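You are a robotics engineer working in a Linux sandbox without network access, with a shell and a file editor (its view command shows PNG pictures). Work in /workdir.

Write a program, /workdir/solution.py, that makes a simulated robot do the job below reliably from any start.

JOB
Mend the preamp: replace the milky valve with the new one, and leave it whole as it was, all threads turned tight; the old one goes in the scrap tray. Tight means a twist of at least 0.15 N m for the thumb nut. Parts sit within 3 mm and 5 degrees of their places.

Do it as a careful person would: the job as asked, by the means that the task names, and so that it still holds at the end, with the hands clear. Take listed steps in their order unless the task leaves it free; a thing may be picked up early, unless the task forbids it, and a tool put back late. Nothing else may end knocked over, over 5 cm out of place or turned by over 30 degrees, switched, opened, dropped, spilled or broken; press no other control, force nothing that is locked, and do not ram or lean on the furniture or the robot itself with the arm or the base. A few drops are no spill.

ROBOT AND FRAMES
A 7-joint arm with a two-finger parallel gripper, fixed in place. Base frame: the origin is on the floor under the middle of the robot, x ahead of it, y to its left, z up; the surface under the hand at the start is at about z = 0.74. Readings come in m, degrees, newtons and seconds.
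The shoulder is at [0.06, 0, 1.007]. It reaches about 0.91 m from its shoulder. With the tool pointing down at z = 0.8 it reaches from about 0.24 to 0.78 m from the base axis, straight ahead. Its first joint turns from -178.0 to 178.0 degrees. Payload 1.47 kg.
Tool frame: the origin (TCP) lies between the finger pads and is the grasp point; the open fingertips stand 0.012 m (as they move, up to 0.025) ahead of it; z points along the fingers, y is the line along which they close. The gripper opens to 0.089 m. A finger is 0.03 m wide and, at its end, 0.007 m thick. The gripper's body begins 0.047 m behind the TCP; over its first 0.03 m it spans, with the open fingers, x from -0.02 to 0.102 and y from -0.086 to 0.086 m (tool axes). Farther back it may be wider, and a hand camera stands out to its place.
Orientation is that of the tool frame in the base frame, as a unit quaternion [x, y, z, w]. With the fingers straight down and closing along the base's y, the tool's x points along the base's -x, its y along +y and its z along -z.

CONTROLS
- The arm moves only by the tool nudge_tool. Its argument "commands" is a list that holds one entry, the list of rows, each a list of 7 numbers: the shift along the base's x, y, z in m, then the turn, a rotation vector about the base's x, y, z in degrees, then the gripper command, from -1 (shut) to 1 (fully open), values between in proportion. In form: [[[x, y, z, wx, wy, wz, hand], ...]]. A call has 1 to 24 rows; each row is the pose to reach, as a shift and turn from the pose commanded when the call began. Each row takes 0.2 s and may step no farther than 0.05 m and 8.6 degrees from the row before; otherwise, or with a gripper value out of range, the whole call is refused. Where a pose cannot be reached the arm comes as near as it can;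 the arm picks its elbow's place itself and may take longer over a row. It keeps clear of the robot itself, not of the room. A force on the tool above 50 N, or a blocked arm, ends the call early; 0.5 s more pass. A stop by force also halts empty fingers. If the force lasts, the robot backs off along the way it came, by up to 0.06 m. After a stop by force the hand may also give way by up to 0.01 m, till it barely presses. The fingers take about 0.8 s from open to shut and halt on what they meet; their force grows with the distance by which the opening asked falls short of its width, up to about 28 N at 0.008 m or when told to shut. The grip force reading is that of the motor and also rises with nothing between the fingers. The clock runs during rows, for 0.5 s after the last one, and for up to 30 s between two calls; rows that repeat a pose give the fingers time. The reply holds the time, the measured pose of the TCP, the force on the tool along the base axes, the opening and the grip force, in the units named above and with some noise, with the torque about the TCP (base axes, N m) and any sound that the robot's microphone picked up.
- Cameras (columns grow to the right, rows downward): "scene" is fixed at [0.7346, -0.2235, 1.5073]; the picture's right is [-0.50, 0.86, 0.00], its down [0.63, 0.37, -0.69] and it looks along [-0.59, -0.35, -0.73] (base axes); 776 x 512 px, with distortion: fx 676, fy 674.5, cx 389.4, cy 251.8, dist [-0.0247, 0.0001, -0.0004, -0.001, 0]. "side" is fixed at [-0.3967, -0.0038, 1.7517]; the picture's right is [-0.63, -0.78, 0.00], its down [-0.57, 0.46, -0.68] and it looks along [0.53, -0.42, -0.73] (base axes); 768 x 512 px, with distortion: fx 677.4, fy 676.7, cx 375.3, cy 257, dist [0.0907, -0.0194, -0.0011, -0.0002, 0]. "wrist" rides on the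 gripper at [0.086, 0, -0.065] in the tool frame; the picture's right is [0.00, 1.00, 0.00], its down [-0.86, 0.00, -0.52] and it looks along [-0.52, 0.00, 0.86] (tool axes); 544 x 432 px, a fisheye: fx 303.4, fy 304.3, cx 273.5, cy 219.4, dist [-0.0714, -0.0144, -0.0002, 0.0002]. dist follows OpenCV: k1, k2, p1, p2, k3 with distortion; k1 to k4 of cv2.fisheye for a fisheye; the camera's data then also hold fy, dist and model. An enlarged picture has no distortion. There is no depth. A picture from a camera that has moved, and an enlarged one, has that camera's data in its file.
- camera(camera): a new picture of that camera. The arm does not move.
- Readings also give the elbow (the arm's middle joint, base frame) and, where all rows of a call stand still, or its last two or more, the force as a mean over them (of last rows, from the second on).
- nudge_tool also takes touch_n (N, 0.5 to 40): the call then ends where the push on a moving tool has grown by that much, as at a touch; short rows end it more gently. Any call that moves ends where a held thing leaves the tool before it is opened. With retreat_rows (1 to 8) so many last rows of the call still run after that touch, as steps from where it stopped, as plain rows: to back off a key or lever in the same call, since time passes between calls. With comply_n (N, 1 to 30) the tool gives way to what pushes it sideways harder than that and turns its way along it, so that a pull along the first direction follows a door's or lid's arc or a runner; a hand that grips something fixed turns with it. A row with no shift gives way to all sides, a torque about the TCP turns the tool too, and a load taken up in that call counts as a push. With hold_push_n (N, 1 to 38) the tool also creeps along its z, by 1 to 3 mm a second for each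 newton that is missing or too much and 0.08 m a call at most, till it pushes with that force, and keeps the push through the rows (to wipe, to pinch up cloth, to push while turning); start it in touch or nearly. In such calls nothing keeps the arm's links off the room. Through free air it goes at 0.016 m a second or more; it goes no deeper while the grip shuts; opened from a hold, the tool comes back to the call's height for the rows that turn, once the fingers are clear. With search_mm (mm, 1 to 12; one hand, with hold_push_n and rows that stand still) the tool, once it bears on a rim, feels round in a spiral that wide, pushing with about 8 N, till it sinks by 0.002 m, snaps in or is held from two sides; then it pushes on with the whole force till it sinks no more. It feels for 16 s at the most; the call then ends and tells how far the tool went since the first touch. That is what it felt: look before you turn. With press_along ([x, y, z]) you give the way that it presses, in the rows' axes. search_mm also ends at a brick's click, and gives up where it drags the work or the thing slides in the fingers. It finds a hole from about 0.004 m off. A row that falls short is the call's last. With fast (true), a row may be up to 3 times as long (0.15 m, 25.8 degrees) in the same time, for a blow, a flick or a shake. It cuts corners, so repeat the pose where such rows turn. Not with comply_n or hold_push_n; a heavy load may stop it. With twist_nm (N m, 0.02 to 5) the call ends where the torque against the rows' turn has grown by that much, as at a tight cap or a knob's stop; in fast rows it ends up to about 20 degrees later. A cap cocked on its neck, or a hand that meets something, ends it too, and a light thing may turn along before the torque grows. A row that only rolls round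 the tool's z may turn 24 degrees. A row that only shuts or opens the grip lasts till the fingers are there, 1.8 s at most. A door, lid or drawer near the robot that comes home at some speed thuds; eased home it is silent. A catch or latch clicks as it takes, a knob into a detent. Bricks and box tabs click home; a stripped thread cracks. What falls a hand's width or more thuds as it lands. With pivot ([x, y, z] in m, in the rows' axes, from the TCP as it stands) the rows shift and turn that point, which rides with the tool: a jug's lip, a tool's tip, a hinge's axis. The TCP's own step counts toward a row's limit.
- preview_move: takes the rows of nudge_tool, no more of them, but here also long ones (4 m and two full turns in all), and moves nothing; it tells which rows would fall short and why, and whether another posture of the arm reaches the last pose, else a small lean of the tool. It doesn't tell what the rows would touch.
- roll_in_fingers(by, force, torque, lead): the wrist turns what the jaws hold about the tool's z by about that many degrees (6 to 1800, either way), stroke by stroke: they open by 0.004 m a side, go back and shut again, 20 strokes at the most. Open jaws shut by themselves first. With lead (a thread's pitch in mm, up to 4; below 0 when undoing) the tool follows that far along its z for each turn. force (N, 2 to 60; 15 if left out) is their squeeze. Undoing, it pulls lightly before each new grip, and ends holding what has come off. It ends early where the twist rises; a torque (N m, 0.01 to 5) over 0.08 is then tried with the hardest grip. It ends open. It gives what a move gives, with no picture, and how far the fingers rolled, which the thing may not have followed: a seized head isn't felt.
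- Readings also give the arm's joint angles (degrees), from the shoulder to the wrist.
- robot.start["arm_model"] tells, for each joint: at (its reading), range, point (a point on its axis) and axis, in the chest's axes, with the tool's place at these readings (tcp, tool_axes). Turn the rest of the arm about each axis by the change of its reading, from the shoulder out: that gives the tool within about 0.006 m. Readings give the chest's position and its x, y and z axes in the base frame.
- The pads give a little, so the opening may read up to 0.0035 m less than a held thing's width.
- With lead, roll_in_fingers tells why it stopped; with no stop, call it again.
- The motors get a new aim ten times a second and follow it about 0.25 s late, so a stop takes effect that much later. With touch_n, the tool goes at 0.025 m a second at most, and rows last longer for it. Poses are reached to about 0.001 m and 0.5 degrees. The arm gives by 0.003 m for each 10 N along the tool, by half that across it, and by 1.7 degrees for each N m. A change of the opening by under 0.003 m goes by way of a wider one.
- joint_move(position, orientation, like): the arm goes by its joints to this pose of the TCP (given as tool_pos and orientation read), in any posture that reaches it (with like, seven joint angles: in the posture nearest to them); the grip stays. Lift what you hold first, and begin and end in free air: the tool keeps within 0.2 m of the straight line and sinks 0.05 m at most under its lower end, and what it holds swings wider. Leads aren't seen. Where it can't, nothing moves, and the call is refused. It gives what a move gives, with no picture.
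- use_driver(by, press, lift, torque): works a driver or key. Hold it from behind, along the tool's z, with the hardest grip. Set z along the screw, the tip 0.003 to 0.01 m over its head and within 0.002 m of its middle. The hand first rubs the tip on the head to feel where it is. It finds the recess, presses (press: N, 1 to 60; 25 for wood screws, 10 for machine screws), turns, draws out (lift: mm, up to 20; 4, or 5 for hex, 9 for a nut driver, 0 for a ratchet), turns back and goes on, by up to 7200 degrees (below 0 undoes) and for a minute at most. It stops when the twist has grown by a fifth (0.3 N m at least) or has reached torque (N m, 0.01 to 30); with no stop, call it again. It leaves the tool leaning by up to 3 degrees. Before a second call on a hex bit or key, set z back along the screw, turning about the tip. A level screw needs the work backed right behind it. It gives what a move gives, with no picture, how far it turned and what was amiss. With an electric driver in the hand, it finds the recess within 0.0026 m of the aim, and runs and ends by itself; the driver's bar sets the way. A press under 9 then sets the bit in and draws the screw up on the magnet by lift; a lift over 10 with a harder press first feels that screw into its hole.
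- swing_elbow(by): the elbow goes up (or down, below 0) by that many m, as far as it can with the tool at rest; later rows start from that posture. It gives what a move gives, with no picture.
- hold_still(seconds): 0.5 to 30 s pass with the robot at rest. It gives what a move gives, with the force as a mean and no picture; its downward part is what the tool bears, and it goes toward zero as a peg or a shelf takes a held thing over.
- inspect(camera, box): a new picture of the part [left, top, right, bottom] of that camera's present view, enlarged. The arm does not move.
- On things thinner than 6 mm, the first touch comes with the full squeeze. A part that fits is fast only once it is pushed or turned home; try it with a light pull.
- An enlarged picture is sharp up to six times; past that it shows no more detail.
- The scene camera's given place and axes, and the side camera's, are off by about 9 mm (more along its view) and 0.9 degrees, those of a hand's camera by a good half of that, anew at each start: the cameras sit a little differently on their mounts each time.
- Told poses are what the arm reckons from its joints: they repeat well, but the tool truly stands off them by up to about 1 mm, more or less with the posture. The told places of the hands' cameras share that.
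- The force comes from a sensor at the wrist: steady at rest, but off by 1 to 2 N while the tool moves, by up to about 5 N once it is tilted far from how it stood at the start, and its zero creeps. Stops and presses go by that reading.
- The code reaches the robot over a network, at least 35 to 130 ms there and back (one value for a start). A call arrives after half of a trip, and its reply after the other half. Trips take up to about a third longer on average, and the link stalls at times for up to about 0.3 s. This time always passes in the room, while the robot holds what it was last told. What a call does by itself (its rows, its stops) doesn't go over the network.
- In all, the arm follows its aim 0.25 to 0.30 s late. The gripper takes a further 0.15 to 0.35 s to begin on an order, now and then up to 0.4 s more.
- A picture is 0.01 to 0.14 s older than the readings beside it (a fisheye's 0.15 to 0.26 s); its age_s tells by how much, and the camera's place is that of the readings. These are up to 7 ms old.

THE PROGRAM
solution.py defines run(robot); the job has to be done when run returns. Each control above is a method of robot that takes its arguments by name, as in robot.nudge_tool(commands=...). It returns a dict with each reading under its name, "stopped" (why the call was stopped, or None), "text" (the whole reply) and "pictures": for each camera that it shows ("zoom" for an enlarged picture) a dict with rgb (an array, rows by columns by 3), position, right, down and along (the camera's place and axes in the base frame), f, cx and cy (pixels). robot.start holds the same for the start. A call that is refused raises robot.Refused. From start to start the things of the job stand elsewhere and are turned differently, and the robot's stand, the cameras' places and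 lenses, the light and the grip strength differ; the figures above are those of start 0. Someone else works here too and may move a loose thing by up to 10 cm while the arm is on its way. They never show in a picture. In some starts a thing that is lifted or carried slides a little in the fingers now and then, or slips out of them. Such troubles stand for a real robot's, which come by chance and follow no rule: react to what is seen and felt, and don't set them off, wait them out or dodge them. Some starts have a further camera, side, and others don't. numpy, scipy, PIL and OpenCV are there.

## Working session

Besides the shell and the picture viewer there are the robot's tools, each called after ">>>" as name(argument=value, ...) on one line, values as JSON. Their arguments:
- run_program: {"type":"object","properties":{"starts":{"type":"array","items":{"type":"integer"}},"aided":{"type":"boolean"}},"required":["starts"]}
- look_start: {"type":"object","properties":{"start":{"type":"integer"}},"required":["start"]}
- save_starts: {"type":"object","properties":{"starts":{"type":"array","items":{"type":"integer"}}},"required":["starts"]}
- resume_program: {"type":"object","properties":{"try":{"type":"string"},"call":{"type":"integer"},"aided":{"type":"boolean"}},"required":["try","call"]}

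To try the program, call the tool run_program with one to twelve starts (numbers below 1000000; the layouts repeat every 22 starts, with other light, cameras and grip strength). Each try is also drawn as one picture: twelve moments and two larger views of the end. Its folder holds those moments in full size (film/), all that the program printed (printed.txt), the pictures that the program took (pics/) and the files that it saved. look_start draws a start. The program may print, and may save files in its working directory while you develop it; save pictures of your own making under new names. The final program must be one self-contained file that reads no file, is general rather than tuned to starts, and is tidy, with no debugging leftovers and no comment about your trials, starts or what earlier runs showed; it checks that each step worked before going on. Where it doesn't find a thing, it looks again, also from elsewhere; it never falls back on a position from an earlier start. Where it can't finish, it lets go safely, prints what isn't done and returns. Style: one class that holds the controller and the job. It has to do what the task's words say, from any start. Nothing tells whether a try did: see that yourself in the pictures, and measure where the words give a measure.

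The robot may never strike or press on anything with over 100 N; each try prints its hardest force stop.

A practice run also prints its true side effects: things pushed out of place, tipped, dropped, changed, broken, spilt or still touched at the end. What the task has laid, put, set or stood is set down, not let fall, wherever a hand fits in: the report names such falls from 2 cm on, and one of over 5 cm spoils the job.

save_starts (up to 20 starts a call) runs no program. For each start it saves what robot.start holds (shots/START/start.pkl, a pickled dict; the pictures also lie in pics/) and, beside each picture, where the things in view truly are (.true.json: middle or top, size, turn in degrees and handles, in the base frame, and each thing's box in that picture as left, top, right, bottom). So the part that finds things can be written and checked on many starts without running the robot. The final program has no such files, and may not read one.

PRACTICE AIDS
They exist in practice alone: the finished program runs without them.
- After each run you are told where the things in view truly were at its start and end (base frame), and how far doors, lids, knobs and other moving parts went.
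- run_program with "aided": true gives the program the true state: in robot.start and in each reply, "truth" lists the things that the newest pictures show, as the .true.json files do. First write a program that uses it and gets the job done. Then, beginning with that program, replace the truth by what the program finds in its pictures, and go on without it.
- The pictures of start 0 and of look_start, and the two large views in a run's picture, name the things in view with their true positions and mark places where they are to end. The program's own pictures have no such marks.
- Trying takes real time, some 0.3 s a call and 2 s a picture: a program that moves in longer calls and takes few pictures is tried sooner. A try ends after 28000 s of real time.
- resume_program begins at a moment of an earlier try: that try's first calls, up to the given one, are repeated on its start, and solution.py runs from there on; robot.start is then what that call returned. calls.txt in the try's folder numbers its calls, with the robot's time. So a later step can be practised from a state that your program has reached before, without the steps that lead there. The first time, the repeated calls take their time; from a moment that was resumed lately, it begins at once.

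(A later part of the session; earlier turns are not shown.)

>>> run_program(starts=[296,297,298,299,300,301,302,303,304,305,306,307])

```text
start 296: the program ran to its end; ended at 1266 s after 752 calls; force stops 0; side effects: none; picture: runs/060_start296/film.png
truly, at the start (base frame, m): valve guard middle [0.566, -0.291, 0.859], turned -135.0 degrees; thumb nut middle [0.614, -0.243, 0.892], turned -135.0 degrees; thumb nut middle [0.518, -0.339, 0.892], turned -135.0 degrees; valve middle [0.585, -0.272, 0.828], turned -135.0 degrees; new valve middle [0.668, -0.443, 0.782], turned -96.0 degrees; milky valve middle [0.548, -0.309, 0.828], turned -135.0 degrees; scrap tray top [0.745, -0.171, 0.744], turned -133.0 degrees; pop shield middle [0.357, -0.541, 0.869], turned -85.0 degrees; preamp gain knob middle [0.491, -0.306, 0.764], turned to -140.0 degrees (shut -140.0, open 140.0); valve preamp middle [0.583, -0.308, 0.817], turned -135.0 degrees; valve holder middle [0.431, -0.413, 0.751], turned -118.0 degrees; stand stem middle [0.272, -0.499, 0.78], turned -135.0 degrees; shield holder middle [0.357, -0.541, 0.752], turned -85.0 degrees
truly, at the end (base frame, m): valve guard middle [0.566, -0.29, 0.859], turned -135.0 degrees; thumb nut middle [0.614, -0.242, 0.892], turned -78.0 degrees; thumb nut middle [0.487, -0.273, 0.748], turned -90.0 degrees; valve middle [0.584, -0.272, 0.828], turned -135.0 degrees; new valve middle [0.548, -0.309, 0.828], turned -135.0 degrees; milky valve middle [0.744, -0.17, 0.759], turned 46.0 degrees; scrap tray top [0.745, -0.171, 0.744], turned -133.0 degrees; pop shield middle [0.357, -0.541, 0.869], turned -85.0 degrees; preamp gain knob middle [0.491, -0.306, 0.764], turned to -140.0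 degrees (shut -140.0, open 140.0); valve preamp middle [0.583, -0.307, 0.817], turned -135.0 degrees; valve holder middle [0.431, -0.413, 0.751], turned -118.0 degrees
truly, parts that move: preamp gain knob turns from -140 (shut) to 140 (open) degrees: -140 at the start, -140 to -140 on the way, -140 at the end; red power switch turns from -14 (shut) to 14 (open) degrees: -14 at the start, -14 to -14 on the way, -14 at the end; desktop synth cutoff knob turns from -140 (shut) to 140 (open) degrees: 75 at the start, 75 to 75 on the way, 75 at the end; desktop synth volume knob turns from -140 (shut) to 140 (open) degrees: -60 at the start, -60 to -60 on the way, -60 at the end
Setback: the old valve slipped out of the fingers.
Setback: the old valve is not where it was thought to be.
Setback: the right nut is not where it was thought to be.
Setback: there is no room to grip the right nut.
Setback: there is no room to grip the right nut.
Setback: there is no room to grip the right nut.
Setback: there is no room to grip the right nut.
Setback: there is no room to grip the right nut.
Setback: there is no room to grip the right nut.
Setback: there is no room to grip the right nut.
Setback: there is no room to grip the right nut.
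Setback: there is no room to grip the right nut.
Setback: there is no room to grip the right nut.
Setback: there is no room to grip the right nut.
Not done: refit and tighten the right nut.

start 297: the program ran to its end; ended at 738 s after 424 calls; force stops 0; side effects: none; picture: runs/060_start297/film.png
truly, at the start (base frame, m): valve guard middle [0.531, -0.397, 0.859], turned -135.0 degrees; thumb nut middle [0.579, -0.349, 0.892], turned -135.0 degrees; thumb nut middle [0.483, -0.445, 0.892], turned -135.0 degrees; valve middle [0.549, -0.378, 0.828], turned -135.0 degrees; new valve middle [0.365, -0.575, 0.782], turned -67.0 degrees; milky valve middle [0.513, -0.415, 0.828], turned -135.0 degrees; scrap tray top [0.609, -0.229, 0.744], turned -130.0 degrees; scrap tray middle [0.609, -0.229, 0.754], turned -130.0 degrees
truly, at the end (base frame, m): valve guard middle [0.53, -0.397, 0.859], turned -135.0 degrees; thumb nut middle [0.579, -0.348, 0.892], turned -90.0 degrees; thumb nut middle [0.482, -0.444, 0.892], turned 55.0 degrees; valve middle [0.549, -0.378, 0.828], turned -135.0 degrees; new valve middle [0.512, -0.415, 0.828], turned -135.0 degrees; milky valve middle [0.616, -0.232, 0.759], turned -139.0 degrees; scrap tray top [0.608, -0.228, 0.744], turned -130.0 degrees; pop shield middle [0.322, -0.647, 0.869], turned -85.0 degrees; preamp gain knob middle [0.455, -0.411, 0.764], turned to -140.0 degrees (shut -140.0, open 140.0); valve preamp middle [0.548, -0.413, 0.817], turned -135.0 degrees; valve holder middle [0.346, -0.415, 0.751], turned -146.0 degrees
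truly, parts that move: red power switch turns from -14 (shut) to 14 (open) degrees: -14 at the start, -14 to -14 on the way, -14 at the end; preamp gain knob turns from -140 (shut) to 140 (open) degrees: -140 at the start, -140 to -140 on the way, -140 at the end; desktop synth cutoff knob turns from -140 (shut) to 140 (open) degrees: 75 at the start, 75 to 75 on the way, 75 at the end; desktop synth volume knob turns from -140 (shut) to 140 (open) degrees: -60 at the start, -60 to -60 on the way, -60 at the end
The preamp is mended.

start 298: the program ran to its end; ended at 673 s after 397 calls; force stops 0; side effects: none; picture: runs/060_start298/film.png
truly, at the start (base frame, m): valve guard middle [0.245, -0.506, 0.859], turned -180.0 degrees; thumb nut middle [0.313, -0.506, 0.892], turned -180.0 degrees; thumb nut middle [0.177, -0.506, 0.892], turned -180.0 degrees; valve middle [0.271, -0.506, 0.828], turned -180.0 degrees; new valve middle [0.225, -0.341, 0.782], turned 19.0 degrees; milky valve middle [0.219, -0.506, 0.828], turned -180.0 degrees; scrap tray top [0.435, -0.549, 0.744], turned -175.0 degrees; preamp gain knob middle [0.181, -0.463, 0.764], turned to -140.0 degrees (shut -140.0, open 140.0); valve preamp middle [0.245, -0.53, 0.817], turned -180.0 degrees; pop shield middle [-0.08, -0.535, 0.869], turned -130.0 degrees; valve holder middle [0.029, -0.465, 0.751], turned 150.0 degrees
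truly, at the end (base frame, m): valve guard middle [0.244, -0.505, 0.859], turned -179.0 degrees; thumb nut middle [0.313, -0.505, 0.892], turned -109.0 degrees; thumb nut middle [0.177, -0.505, 0.892], turned 35.0 degrees; valve middle [0.271, -0.505, 0.828], turned 180.0 degrees; new valve middle [0.219, -0.505, 0.828], turned 180.0 degrees; milky valve middle [0.434, -0.555, 0.759], turned -4.0 degrees; scrap tray top [0.435, -0.549, 0.744], turned -175.0 degrees; pop shield middle [-0.08, -0.535, 0.869], turned -130.0 degrees; valve preamp middle [0.245, -0.529, 0.817], turned 180.0 degrees; preamp gain knob middle [0.181, -0.463, 0.764], turned to -140.0 degrees (shut -140.0, open 140.0); valve holder middle [0.029, -0.465, 0.751], turned 150.0 degrees
truly, parts that move: preamp gain knob turns from -140 (shut) to 140 (open) degrees: -140 at the start, -140 to -140 on the way, -140 at the end; red power switch turns from -14 (shut) to 14 (open) degrees: -14 at the start, -14 to -14 on the way, -14 at the end; desktop synth cutoff knob turns from -140 (shut) to 140 (open) degrees: 75 at the start, 75 to 75 on the way, 75 at the end
The preamp is mended.

start 299: the program ran to its end; ended at 741 s after 428 calls; force stops 0; side effects: none; picture: runs/060_start299/film.png
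truly, at the start (base frame, m): valve guard middle [0.195, -0.556, 0.859], turned -180.0 degrees; thumb nut middle [0.263, -0.556, 0.892], turned -180.0 degrees; thumb nut middle [0.127, -0.556, 0.892], turned -180.0 degrees; valve middle [0.221, -0.556, 0.828], turned -180.0 degrees; new valve middle [0.069, -0.395, 0.782], turned -92.0 degrees; milky valve middle [0.169, -0.556, 0.828], turned -180.0 degrees; scrap tray top [0.396, -0.514, 0.744], turned 0.0 degrees; pop shield middle [-0.13, -0.585, 0.869], turned -130.0 degrees; stand stem middle [-0.16, -0.495, 0.78], turned 180.0 degrees; shield holder middle [-0.13, -0.585, 0.752], turned -130.0 degrees; stand base middle [-0.278, -0.54, 0.758], turned -180.0 degrees
truly, at the end (base frame, m): valve guard middle [0.195, -0.556, 0.859], turned -180.0 degrees; thumb nut middle [0.263, -0.555, 0.892], turned 80.0 degrees; thumb nut middle [0.127, -0.555, 0.892], turned 26.0 degrees; valve middle [0.221, -0.555, 0.828], turned 180.0 degrees; new valve middle [0.169, -0.555, 0.828], turned -179.0 degrees; milky valve middle [0.43, -0.512, 0.759], turned -16.0 degrees; scrap tray top [0.432, -0.517, 0.744], turned -8.0 degrees; pop shield middle [-0.13, -0.585, 0.869], turned -130.0 degrees; valve preamp middle [0.195, -0.579, 0.817], turned 180.0 degrees; preamp gain knob middle [0.131, -0.513, 0.764], turned to -140.0 degrees (shut -140.0, open 140.0); leaflet middle [0.182, -0.801, 0.873], turned -167.0 degrees; valve holder middle [0.021, -0.576, 0.751], turned -175.0 degrees
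truly, parts that move: preamp gain knob turns from -140 (shut) to 140 (open) degrees: -140 at the start, -140 to -140 on the way, -140 at the end; red power switch turns from -14 (shut) to 14 (open) degrees: -14 at the start, -14 to -14 on the way, -14 at the end; desktop synth cutoff knob turns from -140 (shut) to 140 (open) degrees: 75 at the start, 75 to 75 on the way, 75 at the end; desktop synth volume knob turns from -140 (shut) to 140 (open) degrees: -60 at the start, -60 to -60 on the way, -60 at the end
Setback: the left nut slipped out of the fingers.
The preamp is mended.

start 300: the program ran to its end; ended at 712 s after 401 calls; force stops 0; side effects: none; picture: runs/060_start300/film.png
truly, at the start (base frame, m): valve guard middle [0.496, -0.432, 0.859], turned -135.0 degrees; thumb nut middle [0.544, -0.384, 0.892], turned -135.0 degrees; thumb nut middle [0.448, -0.48, 0.892], turned -135.0 degrees; valve middle [0.514, -0.414, 0.828], turned -135.0 degrees; new valve middle [0.378, -0.599, 0.782], turned -35.0 degrees; milky valve middle [0.477, -0.45, 0.828], turned -135.0 degrees; scrap tray top [0.64, -0.342, 0.744], turned -134.0 degrees; pop shield middle [0.286, -0.682, 0.869], turned -85.0 degrees
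truly, at the end (base frame, m): valve guard middle [0.496, -0.432, 0.859], turned -135.0 degrees; thumb nut middle [0.544, -0.384, 0.892], turned 70.0 degrees; thumb nut middle [0.447, -0.48, 0.892], turned 67.0 degrees; valve middle [0.514, -0.414, 0.828], turned -135.0 degrees; new valve middle [0.477, -0.45, 0.828], turned -132.0 degrees; milky valve middle [0.637, -0.338, 0.759], turned -126.0 degrees; scrap tray top [0.641, -0.342, 0.744], turned -134.0 degrees; pop shield middle [0.286, -0.682, 0.869], turned -85.0 degrees; preamp gain knob middle [0.42, -0.447, 0.764], turned to -140.0 degrees (shut -140.0, open 140.0); valve preamp middle [0.512, -0.449, 0.817], turned -135.0 degrees; valve holder middle [0.322, -0.539, 0.751], turned -99.0 degrees
truly, parts that move: preamp gain knob turns from -140 (shut) to 140 (open) degrees: -140 at the start, -140 to -140 on the way, -140 at the end; red power switch turns from -14 (shut) to 14 (open) degrees: -14 at the start, -14 to -14 on the way, -14 at the end; desktop synth cutoff knob turns from -140 (shut) to 140 (open) degrees: 75 at the start, 75 to 75 on the way, 75 at the end
The preamp is mended.

start 301: the program ran to its end; ended at 698 s after 403 calls; force stops 0; side effects: none; picture: runs/060_start301/film.png
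truly, at the start (base frame, m): valve guard middle [0.556, 0.095, 0.859], turned -90.0 degrees; thumb nut middle [0.556, 0.163, 0.892], turned -90.0 degrees; thumb nut middle [0.556, 0.027, 0.892], turned -90.0 degrees; valve middle [0.556, 0.121, 0.828], turned -90.0 degrees; new valve middle [0.494, -0.13, 0.782], turned 104.0 degrees; milky valve middle [0.556, 0.069, 0.828], turned -90.0 degrees; scrap tray top [0.559, 0.291, 0.744], turned -81.0 degrees; pop shield middle [0.585, -0.23, 0.869], turned -40.0 degrees; preamp gain knob middle [0.513, 0.031, 0.764], turned to -140.0 degrees (shut -140.0, open 140.0); valve preamp middle [0.58, 0.095, 0.817], turned -90.0 degrees; valve holder middle [0.606, -0.092, 0.751], turned -73.0 degrees
truly, at the end (base frame, m): valve guard middle [0.555, 0.095, 0.859], turned -90.0 degrees; thumb nut middle [0.555, 0.164, 0.892], turned -19.0 degrees; thumb nut middle [0.555, 0.028, 0.892], turned -95.0 degrees; valve middle [0.555, 0.122, 0.828], turned -90.0 degrees; new valve middle [0.555, 0.07, 0.828], turned -90.0 degrees; milky valve middle [0.557, 0.29, 0.759], turned 108.0 degrees; scrap tray top [0.558, 0.291, 0.744], turned -81.0 degrees; pop shield middle [0.585, -0.23, 0.869], turned -40.0 degrees; valve preamp middle [0.579, 0.096, 0.817], turned -90.0 degrees; preamp gain knob middle [0.512, 0.032, 0.764], turned to -140.0 degrees (shut -140.0, open 140.0); valve holder middle [0.606, -0.092, 0.751], turned -73.0 degrees; leaflet middle [0.849, 0.104, 0.873], turned -88.0 degrees
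truly, parts that move: preamp gain knob turns from -140 (shut) to 140 (open) degrees: -140 at the start, -140 to -140 on the way, -140 at the end; red power switch turns from -14 (shut) to 14 (open) degrees: -14 at the start, -14 to -14 on the way, -14 at the end; desktop synth cutoff knob turns from -140 (shut) to 140 (open) degrees: 75 at the start, 75 to 75 on the way, 75 at the end; desktop synth volume knob turns from -140 (shut) to 140 (open) degrees: -60 at the start, -60 to -60 on the way, -60 at the end
The preamp is mended.

start 302: the program ran to its end; ended at 730 s after 418 calls; force stops 0; side effects: none; picture: runs/060_start302/film.png
truly, at the start (base frame, m): valve guard middle [0.556, 0.095, 0.859], turned -90.0 degrees; thumb nut middle [0.556, 0.163, 0.892], turned -90.0 degrees; thumb nut middle [0.556, 0.027, 0.892], turned -90.0 degrees; valve middle [0.556, 0.121, 0.828], turned -90.0 degrees; new valve middle [0.484, -0.152, 0.782], turned -136.0 degrees; milky valve middle [0.556, 0.069, 0.828], turned -90.0 degrees; scrap tray top [0.545, 0.293, 0.744], turned -63.0 degrees
truly, at the end (base frame, m): valve guard middle [0.556, 0.095, 0.859], turned -90.0 degrees; thumb nut middle [0.556, 0.163, 0.892], turned -38.0 degrees; thumb nut middle [0.555, 0.027, 0.892], turned 105.0 degrees; valve middle [0.555, 0.121, 0.828], turned -90.0 degrees; new valve middle [0.555, 0.069, 0.828], turned -90.0 degrees; milky valve middle [0.548, 0.294, 0.759], turned 125.0 degrees; scrap tray top [0.545, 0.293, 0.744], turned -63.0 degrees; pop shield middle [0.585, -0.23, 0.869], turned -40.0 degrees; valve preamp middle [0.579, 0.095, 0.817], turned -90.0 degrees; preamp gain knob middle [0.512, 0.031, 0.764], turned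 to -140.0 degrees (shut -140.0, open 140.0); valve holder middle [0.667, -0.071, 0.751], turned -78.0 degrees
truly, parts that move: red power switch turns from -14 (shut) to 14 (open) degrees: -14 at the start, -14 to -14 on the way, -14 at the end; desktop synth cutoff knob turns from -140 (shut) to 140 (open) degrees: 75 at the start, 75 to 75 on the way, 75 at the end; preamp gain knob turns from -140 (shut) to 140 (open) degrees: -140 at the start, -140 to -140 on the way, -140 at the end; desktop synth volume knob turns from -140 (shut) to 140 (open) degrees: -60 at the start, -60 to -60 on the way, -60 at the end
The preamp is mended.

start 303: the program ran to its end; ended at 784 s after 436 calls; force stops 0; side effects: none; picture: runs/060_start303/film.png
truly, at the start (base frame, m): valve guard middle [0.248, -0.609, 0.859], turned -135.0 degrees; thumb nut middle [0.296, -0.561, 0.892], turned -135.0 degrees; thumb nut middle [0.2, -0.657, 0.892], turned -135.0 degrees; valve middle [0.266, -0.59, 0.828], turned -135.0 degrees; new valve middle [0.045, -0.647, 0.782], turned 118.0 degrees; milky valve middle [0.23, -0.627, 0.828], turned -135.0 degrees; scrap tray top [0.391, -0.516, 0.744], turned -124.0 degrees; preamp gain knob middle [0.173, -0.624, 0.764], turned to -140.0 degrees (shut -140.0, open 140.0); valve preamp middle [0.265, -0.626, 0.817], turned -135.0 degrees; scrap tray middle [0.391, -0.516, 0.754], turned -124.0 degrees
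truly, at the end (base frame, m): valve guard middle [0.248, -0.609, 0.859], turned -135.0 degrees; thumb nut middle [0.296, -0.56, 0.892], turned 39.0 degrees; thumb nut middle [0.2, -0.656, 0.892], turned 59.0 degrees; valve middle [0.266, -0.59, 0.828], turned -135.0 degrees; new valve middle [0.23, -0.627, 0.828], turned -135.0 degrees; milky valve middle [0.385, -0.514, 0.759], turned -116.0 degrees; scrap tray top [0.393, -0.518, 0.744], turned -124.0 degrees; preamp gain knob middle [0.173, -0.623, 0.764], turned to -140.0 degrees (shut -140.0, open 140.0); valve preamp middle [0.265, -0.625, 0.817], turned -135.0 degrees; pop shield middle [0.039, -0.859, 0.869], turned -85.0 degrees
truly, parts that move: preamp gain knob turns from -140 (shut) to 140 (open) degrees: -140 at the start, -140 to -140 on the way, -140 at the end; red power switch turns from -14 (shut) to 14 (open) degrees: -14 at the start, -14 to -14 on the way, -14 at the end; desktop synth cutoff knob turns from -140 (shut) to 140 (open) degrees: 75 at the start, 75 to 75 on the way, 75 at the end
Setback: the left nut is not where it was thought to be.
The preamp is mended.

start 304: the program ran to its end; ended at 733 s after 438 calls; force stops 0; side effects: none; picture: runs/060_start304/film.png
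truly, at the start (base frame, m): valve guard middle [0.496, -0.432, 0.859], turned -135.0 degrees; thumb nut middle [0.544, -0.384, 0.892], turned -135.0 degrees; thumb nut middle [0.448, -0.48, 0.892], turned -135.0 degrees; valve middle [0.514, -0.414, 0.828], turned -135.0 degrees; new valve middle [0.464, -0.583, 0.782], turned -31.0 degrees; milky valve middle [0.477, -0.45, 0.828], turned -135.0 degrees; scrap tray top [0.605, -0.26, 0.744], turned -126.0 degrees; preamp gain knob middle [0.42, -0.447, 0.764], turned to -140.0 degrees (shut -140.0, open 140.0); valve preamp middle [0.513, -0.449, 0.817], turned -135.0 degrees; scrap tray middle [0.605, -0.26, 0.754], turned -126.0 degrees; valve holder middle [0.372, -0.527, 0.751], turned -165.0 degrees
truly, at the end (base frame, m): valve guard middle [0.496, -0.431, 0.859], turned -135.0 degrees; thumb nut middle [0.543, -0.384, 0.892], turned 93.0 degrees; thumb nut middle [0.447, -0.48, 0.892], turned 52.0 degrees; valve middle [0.514, -0.413, 0.828], turned -135.0 degrees; new valve middle [0.477, -0.45, 0.828], turned -134.0 degrees; milky valve middle [0.607, -0.262, 0.759], turned 62.0 degrees; scrap tray top [0.605, -0.26, 0.744], turned -126.0 degrees; pop shield middle [0.286, -0.682, 0.869], turned -85.0 degrees; preamp gain knob middle [0.42, -0.447, 0.764], turned to -140.0 degrees (shut -140.0, open 140.0); valve preamp middle [0.512, -0.449, 0.817], turned -135.0 degrees; valve holder middle [0.372, -0.527, 0.751], turned -165.0 degrees
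truly, parts that move: preamp gain knob turns from -140 (shut) to 140 (open) degrees: -140 at the start, -140 to -140 on the way, -140 at the end; red power switch turns from -14 (shut) to 14 (open) degrees: -14 at the start, -14 to -14 on the way, -14 at the end; desktop synth cutoff knob turns from -140 (shut) to 140 (open) degrees: 75 at the start, 75 to 75 on the way, 75 at the end; desktop synth volume knob turns from -140 (shut) to 140 (open) degrees: -60 at the start, -60 to -60 on the way, -60 at the end
The preamp is mended.

start 305: the program ran to its end; ended at 677 s after 394 calls; force stops 0; side effects: none; picture: runs/060_start305/film.png
truly, at the start (base frame, m): valve guard middle [0.496, -0.361, 0.859], turned -135.0 degrees; thumb nut middle [0.544, -0.313, 0.892], turned -135.0 degrees; thumb nut middle [0.448, -0.409, 0.892], turned -135.0 degrees; valve middle [0.514, -0.343, 0.828], turned -135.0 degrees; new valve middle [0.392, -0.482, 0.782], turned 45.0 degrees; milky valve middle [0.477, -0.38, 0.828], turned -135.0 degrees; scrap tray top [0.632, -0.261, 0.744], turned -138.0 degrees; pop shield middle [0.286, -0.612, 0.869], turned -85.0 degrees; stand stem middle [0.202, -0.569, 0.78], turned -135.0 degrees; valve holder middle [0.39, -0.329, 0.751], turned -161.0 degrees; preamp gain knob middle [0.42, -0.376, 0.764], turned to -140.0 degrees (shut -140.0, open 140.0); shield holder middle [0.286, -0.612, 0.752], turned -85.0 degrees
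truly, at the end (base frame, m): valve guard middle [0.496, -0.361, 0.859], turned -135.0 degrees; thumb nut middle [0.544, -0.313, 0.892], turned -89.0 degrees; thumb nut middle [0.447, -0.409, 0.892], turned 42.0 degrees; valve middle [0.514, -0.343, 0.828], turned -135.0 degrees; new valve middle [0.477, -0.38, 0.828], turned -134.0 degrees; milky valve middle [0.629, -0.258, 0.759], turned 34.0 degrees; scrap tray top [0.633, -0.262, 0.744], turned -138.0 degrees; pop shield middle [0.286, -0.612, 0.869], turned -85.0 degrees; valve preamp middle [0.512, -0.378, 0.817], turned -135.0 degrees; preamp gain knob middle [0.42, -0.376, 0.764], turned to -140.0 degrees (shut -140.0, open 140.0); valve holder middle [0.39, -0.329, 0.751], turned -161.0 degrees; leaflet middle [0.692, -0.503, 0.873], turned -131.0 degrees
truly, parts that move: preamp gain knob turns from -140 (shut) to 140 (open) degrees: -140 at the start, -140 to -140 on the way, -140 at the end; red power switch turns from -14 (shut) to 14 (open) degrees: -14 at the start, -14 to -14 on the way, -14 at the end; desktop synth cutoff knob turns from -140 (shut) to 140 (open) degrees: 75 at the start, 75 to 75 on the way, 75 at the end
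The preamp is mended.

start 306: the program ran to its end; ended at 709 s after 419 calls; force stops 0; side effects: none; picture: runs/060_start306/film.png
truly, at the start (base frame, m): valve guard middle [0.195, -0.506, 0.859], turned -180.0 degrees; thumb nut middle [0.263, -0.506, 0.892], turned -180.0 degrees; thumb nut middle [0.127, -0.506, 0.892], turned -180.0 degrees; valve middle [0.221, -0.506, 0.828], turned -180.0 degrees; new valve middle [0.001, -0.522, 0.782], turned -140.0 degrees; milky valve middle [0.169, -0.506, 0.828], turned -180.0 degrees; scrap tray top [0.381, -0.44, 0.744], turned 158.0 degrees; pop shield middle [-0.13, -0.535, 0.869], turned -130.0 degrees; preamp gain knob middle [0.131, -0.463, 0.764], turned to -140.0 degrees (shut -140.0, open 140.0); valve preamp middle [0.195, -0.53, 0.817], turned -180.0 degrees
truly, at the end (base frame, m): valve guard middle [0.195, -0.505, 0.859], turned 180.0 degrees; thumb nut middle [0.263, -0.506, 0.892], turned -124.0 degrees; thumb nut middle [0.127, -0.505, 0.892], turned 44.0 degrees; valve middle [0.221, -0.506, 0.828], turned 180.0 degrees; new valve middle [0.169, -0.506, 0.828], turned 180.0 degrees; milky valve middle [0.387, -0.435, 0.759], turned 148.0 degrees; scrap tray top [0.382, -0.44, 0.744], turned 158.0 degrees; pop shield middle [-0.13, -0.535, 0.869], turned -130.0 degrees; valve preamp middle [0.195, -0.53, 0.817], turned 180.0 degrees; preamp gain knob middle [0.131, -0.463, 0.764], turned to -140.0 degrees (shut -140.0, open 140.0); valve holder middle [0.036, -0.613, 0.751], turned 152.0 degrees
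truly, parts that move: preamp gain knob turns from -140 (shut) to 140 (open) degrees: -140 at the start, -140 to -140 on the way, -140 at the end; red power switch turns from -14 (shut) to 14 (open) degrees: -14 at the start, -14 to -14 on the way, -14 at the end; desktop synth cutoff knob turns from -140 (shut) to 140 (open) degrees: 75 at the start, 75 to 75 on the way, 75 at the end; desktop synth volume knob turns from -140 (shut) to 140 (open) degrees: -60 at the start, -60 to -60 on the way, -60 at the end
The preamp is mended.

start 307: the program ran to its end; ended at 685 s after 392 calls; force stops 0; side effects: none; picture: runs/060_start307/film.png
truly, at the start (base frame, m): valve guard middle [0.531, -0.326, 0.859], turned -135.0 degrees; thumb nut middle [0.579, -0.278, 0.892], turned -135.0 degrees; thumb nut middle [0.483, -0.374, 0.892], turned -135.0 degrees; valve middle [0.549, -0.308, 0.828], turned -135.0 degrees; new valve middle [0.45, -0.242, 0.782], turned -110.0 degrees; milky valve middle [0.513, -0.344, 0.828], turned -135.0 degrees; scrap tray top [0.648, -0.19, 0.744], turned -122.0 degrees; preamp gain knob middle [0.456, -0.341, 0.764], turned to -140.0 degrees (shut -140.0, open 140.0)
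truly, at the end (base frame, m): valve guard middle [0.53, -0.326, 0.859], turned -135.0 degrees; thumb nut middle [0.579, -0.278, 0.892], turned -57.0 degrees; thumb nut middle [0.482, -0.374, 0.892], turned 90.0 degrees; valve middle [0.549, -0.307, 0.828], turned -135.0 degrees; new valve middle [0.512, -0.344, 0.828], turned -135.0 degrees; milky valve middle [0.653, -0.194, 0.759], turned 66.0 degrees; scrap tray top [0.646, -0.189, 0.744], turned -122.0 degrees; pop shield middle [0.322, -0.576, 0.869], turned -85.0 degrees; valve preamp middle [0.547, -0.343, 0.817], turned -135.0 degrees; preamp gain knob middle [0.455, -0.341, 0.764], turned to -140.0 degrees (shut -140.0, open 140.0); valve holder middle [0.441, -0.465, 0.751], turned -162.0 degrees
truly, parts that move: preamp gain knob turns from -140 (shut) to 140 (open) degrees: -140 at the start, -140 to -140 on the way, -140 at the end; red power switch turns from -14 (shut) to 14 (open) degrees: -14 at the start, -14 to -14 on the way, -14 at the end; desktop synth cutoff knob turns from -140 (shut) to 140 (open) degrees: 75 at the start, 75 to 75 on the way, 75 at the end; desktop synth volume knob turns from -140 (shut) to 140 (open) degrees: -60 at the start, -60 to -60 on the way, -60 at the end
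The preamp is mended.
```

```bash
cd /workdir; ls runs/060_start296/pics | grep png | tr '\n' ' ' | sed 's/_wrist.png//g; s/_zoom.png/z/g'; echo; awk '$4!="nudge_tool"{printf "%s:%s(%d) ",$1,substr($4,1,1),$2}' runs/060_start296/calls.txt | cut -c1-2600; echo; grep -n "^def nut_grasps" -A26 src/a2_map.py | cut -d- -f2- | cut -c1-130; sed -n '384,436p' src/b_class.py; grep -n "^def hand_points" -B22 -A16 src/a_head.py src/a2_map.py | cut -d- -f3- | cut -c1-130
```

```text
000_scene.png 000_side.png 000 008 011 013 016 018 020 023 025 027 031 034 036 039 045 104z 117 172z 182 193 204 207 211 214 233 235 237 239 241 243 245 248 250 253 257z 260z 263 266 272 283 291 293 295 297 299 301 303 306 308 311 315z 317z 321 324 330 333z 345 346 349z 351z 355z 360 364 370z 385z 387z 390 394 398z 404 405z 406z 419z 425 428 431 437 445 448 451 454 460z 509 513 516 523 525 527 529 531 533 535 537 540 543 550 552 554 556 558 560 562 564 567 570 577 579 581 583 585 587 589 591 594 597 604 606 608 610 612 614 616 618 620 624 631 633 635 637 639 641 643 645 647 650 658 660 662 664 666 668 670 672 674 677 685 687 689 691 693 695 697 699 701 704 711 713 715 717 720 722 724 726 728 731 738 740 742 744 746 748 750 752 754 758 765 767 769 771 773 775 777 779 781 784 792 794 796 798 800 802 804 806 808 811 
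2:j(2) 7:c(13) 9:c(15) 11:c(17) 13:c(21) 15:c(24) 17:c(26) 19:c(30) 21:c(32) 23:c(35) 26:c(40) 28:c(43) 30:c(45) 32:c(48) 36:c(60) 83:i(148) 94:c(167) 141:i(256) 150:c(269) 160:c(284) 170:c(297) 173:c(306) 176:c(309) 179:c(313) 192:j(334) 196:c(342) 198:c(344) 200:c(346) 202:c(351) 204:c(353) 206:c(355) 208:c(359) 210:c(362) 212:c(364) 215:c(375) 219:i(379) 221:i(382) 224:c(389) 227:c(392) 233:c(400) 243:c(413) 245:j(417) 250:c(426) 252:c(429) 254:c(431) 256:c(435) 258:c(438) 260:c(441) 262:c(445) 264:c(449) 266:c(451) 269:c(462) 273:i(466) 275:i(470) 278:c(476) 281:c(478) 287:c(490) 290:i(492) 301:c(507) 302:c(507) 305:i(511) 307:i(515) 311:i(521) 315:c(529) 319:c(533) 325:i(544) 336:j(562) 339:i(566) 341:i(569) 344:c(574) 348:c(578) 352:i(583) 357:c(590) 358:i(590) 359:i(590) 372:i(615) 374:j(619) 377:c(622) 380:c(626) 383:c(629) 389:c(639) 396:c(651) 399:c(654) 402:c(659) 405:c(662) 411:i(671) 458:c(759) 461:c(764) 464:c(767) 466:j(772) 471:c(780) 473:c(783) 475:c(785) 477:c(789) 479:c(791) 481:c(794) 483:c(798) 485:c(801) 487:c(804) 490:c(813) 492:j(817) 497:c(827) 499:c(829) 501:c(831) 503:c(835) 505:c(838) 507:c(840) 509:c(844) 511:c(847) 513:c(849) 516:c(857) 518:j(861) 523:c(871) 525:c(873) 527:c(875) 529:c(879) 531:c(882) 533:c(884) 535:c(888) 537:c(891) 539:c(893) 542:c(901) 544:j(905) 549:c(914) 551:c(917) 553:c(919) 555:c(923) 557:c(925) 559:c(928) 561:c(932) 563:c(934) 565:c(936) 568:c(945) 570:j(949) 575:c(959) 577:c(961) 579:c(963) 581:c(968) 583:c(970) 585:c(972) 587:c(976) 589:c(979) 591:c(981) 594:c(990) 596:j(994) 601:c(1004) 603:c(1006) 605:c(1008) 607:c(1013) 609:c(1015) 611:c(1018) 613:c(1022) 615:c(1024) 617:c(1026) 620:c(1035) 622:j(1039) 627:c(1049) 629:c(1051) 631:c(1053) 633:c(1058) 635:c(1060) 637:c(1063) 639:c(1067) 641:c(1069) 643:c(1072) 646:c(1080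) 648:j(1084) 653:c(1094) 655:c(1096) 657:c(1098) 659:c(1103) 661:c(1105) 663:c(1108) 665:c(1111) 667:c(1114) 669:c(1116) 672:c(1124) 674:j(1128) 679:c(1138) 681:c(1141) 683:c(1143) 685:c(1147) 687:c(1150) 689:c(1152) 691:c(1156) 693:c(1159) 695:c(1161) 698:c(1169) 700:j(1173) 705:c(1183) 707:c(1185) 709:c(1188) 711:c(1192) 713:c(1194) 715:c(1197) 717:c(1201) 719:c(1204) 721:c(1206) 724:c(1215) 726:j(1220) 731:c(1230) 733:c(1232) 735:c(1235) 737:c(1239) 739:c(1242) 741:c(1244) 743:c(1248) 745:c(1250) 747:c(1253) 750:c(1261) 752:j(1266) 

328:def nut_grasps(pose):
    """Grasps across a nut's head, near the middle of the pads or their corners; of a lying nut, also by its ends."""
    head, axis = moved(pose, -HEAD_HEIGHT / 2 * UP), bearing(pose[1][:, 2])
    headings = (axis, axis + 180) if 10 < lean(pose[1]) < 170 else range(0, 360, 10)
    ways = [(0, head, heading) for heading in headings]
    if 60 < lean(pose[1]) < 120:
        ways += [(3, middle_of(NUTS[0], pose), axis + side) for side in (-90, 90)]
    depth = NUT_GRIP + HEAD_HEIGHT / 2
    for (cost, middle, heading), pitch in itertools.product(ways, (0, -20, 20, TIPPED, 50, 60)):
        rotation = tool_down(heading, pitch)
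        for x, z in itertools.product((0, -0.007, 0.007, -0.012), (depth, depth + 0.0025, depth + 0.0047)):
            yield cost + abs(x) / 0.01 + (z - depth) / 0.005, (middle - rotation @ [x, 0, z], rotation)


def guard_grasps(pose):
    """Grasps of the guard from above; of a fallen one rather aslant at one end, to swing it by a quarter turn."""
    ways = [(abs(x) / 0.03 + z / 0.01, x, z, 0) for x in (0, -0.02, 0.02, -0.04, 0.04) for z in (0.004, 0.012)]
    if lean(pose[1]) > 45:
        rolls = (0,) if abs(pose[1][2, 0]) > 0.7 else (90, 180, 270)
        rotation = min((pose[1] @ turn('x', roll) for roll in rolls), key=lean)
        pose = middle_of('guard', pose) + GUARD_HEIGHT / 2 * rotation[:, 2], rotation
        ways = ([(0, 0.06, -0.004, pitch) for pitch in (45, 60)] + [(0.3, 0.05, -0.004, pitch) for pitch in (45, 60)]
                + [(2, 0.065, -0.004, 90)] + [(2 + cost, x, z - 0.008, 0) for cost, x, z, _ in ways])
    return [(cost, compose(turned(pose, half), (np.array([x, 0, z]), tool_down(0, pitch))))
            for cost, x, z, pitch in ways for half in (0, 180)]


    def parts(self):
        """The poses of all parts that are known and not in the hand."""
        parts = {'preamp': self.preamp, **{name: self.seat(name) for name in sorted(self.fitted)}, **self.loose}
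        return {name: pose for name, pose in parts.items() if pose is not None}

    def with_parts(self, frame, heights, without=None):
        """A map of heights in a frame, with the known parts added to it."""
        heights = heights.copy()
        for name, pose in self.parts().items():
            if name != without:
                points = moved(pose, part_points(name, 0.0025))
                np.maximum.at(heights, cells(frame, points), points[:, 2])
        return heights

    def obstacles(self, without=None):
        """The distances to the nearest thing on the bench, and over the bench to the end of its bare part."""
        frame, heights, bare = self.chart
        key = tuple((name, *np.round(moved(pose, 0.03 * np.eye(3)).ravel() / CELL))
                    for name, pose in self.parts().items() if name != without)
        if key not in self.fields:
            heights = self.with_parts(frame, heights, without)
            free = (BENCH + CELL * np.arange(1, 90))[:, None, None] > heights + CELL / 2
            bare = np.pad(bare & (heights == BENCH), 1)
            self.fields = {key: (ndimage.distance_transform_edt(free) * CELL,
                                 ndimage.distance_transform_edt(bare)[1:-1, 1:-1] * CELL)}
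        return self.fields[key]

    def room(self, poses, points, without=None):
        """For each pose, how far the points that ride with it stay from the things on the bench."""
        if self.chart is None:
            return np.ones(len(poses))
        field = self.obstacles(without)[0]
        cloud = np.array([moved(pose, points) for pose in poses])
        levels = np.clip(np.round((cloud[..., 2] - BENCH) / CELL).astype(int) - 1, 0, len(field) - 1)
        return field[(levels, *cells(self.chart[0], cloud))].min(1)

    def clear_level(self, pose, points, floor):
        """How far a pose must be raised for the points that ride with it to be above a floor and have room."""
        level = floor - moved(pose, points)[:, 2].min()
        while level < CRUISE and self.room([within_reach(raised(pose, level))], points)[0] < 0.02:
            level += 0.01
        return level

    def room_for_hand(self, poses, name, without=None):
        """The room round the hand at each pose, with its fingers off a part; -1 where it cannot get down there."""
        points = hand_points(width_of(name) + 0.02)
        positions, rotations = map(np.array, zip(*poses))
        feasible = (reachable(positions, rotations) & reachable(positions + HOVER * UP, rotations)
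                    & (positions[:, 2] + (rotations[:, 2] @ points.T).min(1) > BENCH + 0.001))
        return np.where(feasible, self.room(poses, points, without or name), -1)

    def can_grip(self, name):
        return self.room_for_hand([grasp for _, grasp in grasps(name, self.loose[name])], name).max() >= 0.004
            for share in np.arange(1, count + 1) / count]


def box_points(low, high, spacing):
    """Points on the faces of a box."""
    ticks = [np.linspace(a, b, max(2, int(np.ceil((b - a) / spacing)) + 1)) for a, b in zip(low, high)]
    points = np.array(list(itertools.product(*ticks)))
    return points[(np.isclose(points, low) | np.isclose(points, high)).any(1)]


def finger_sections(opening):
    """Points on each section of the two fingers, in the tool frame."""
    tip = FINGERTIP - 0.0127 * ramp(opening, 0.04, FULL_OPENING) ** 2
    sections = []
    for (ends, thickness), side in itertools.product(FINGER, (-1, 1)):
        x, y, back = box_points((-0.015, 0, ends[0]), (0.015, thickness[1], ends[1]), 0.01).T
        y = y * np.interp(back, ends, thickness) / thickness[1]
        sections.append(np.stack([x, side * (opening / 2 + y), tip - back], 1))
    return sections


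@functools.lru_cache(maxsize=8)
src/a_head.py:210:def hand_points(opening):
    """Points on the fingers, the hand, its camera and the wrist, in the tool frame."""
    return np.vstack([*finger_sections(opening),
                      box_points((-0.022, -0.07, -0.077), (0.022, 0.07, -0.047), 0.016),
                      box_points((-0.04, -0.06, -0.1), (0.04, 0.06, -0.077), 0.024),
                      box_points((0.04, -0.022, -0.12), (0.104, 0.022, -0.047), 0.016),
                      box_points((-0.06, -0.06, -0.29), (0.06, 0.06, -0.1), 0.032)])


def project(view, points, mount=None):
    """Pixels of base-frame points; mount is a further shift and turn of the camera."""
    local = (np.asarray(points) - view['position']) @ view['axes']
    if mount is not None:
        local = (local - mount[:3]) @ Rotation.from_rotvec(mount[3:]).as_matrix()
    x, y, z = local[..., 0], local[..., 1], local[..., 2]
    k = view.get('dist', np.zeros(4))
    if view.get('model') == 'fisheye':
```

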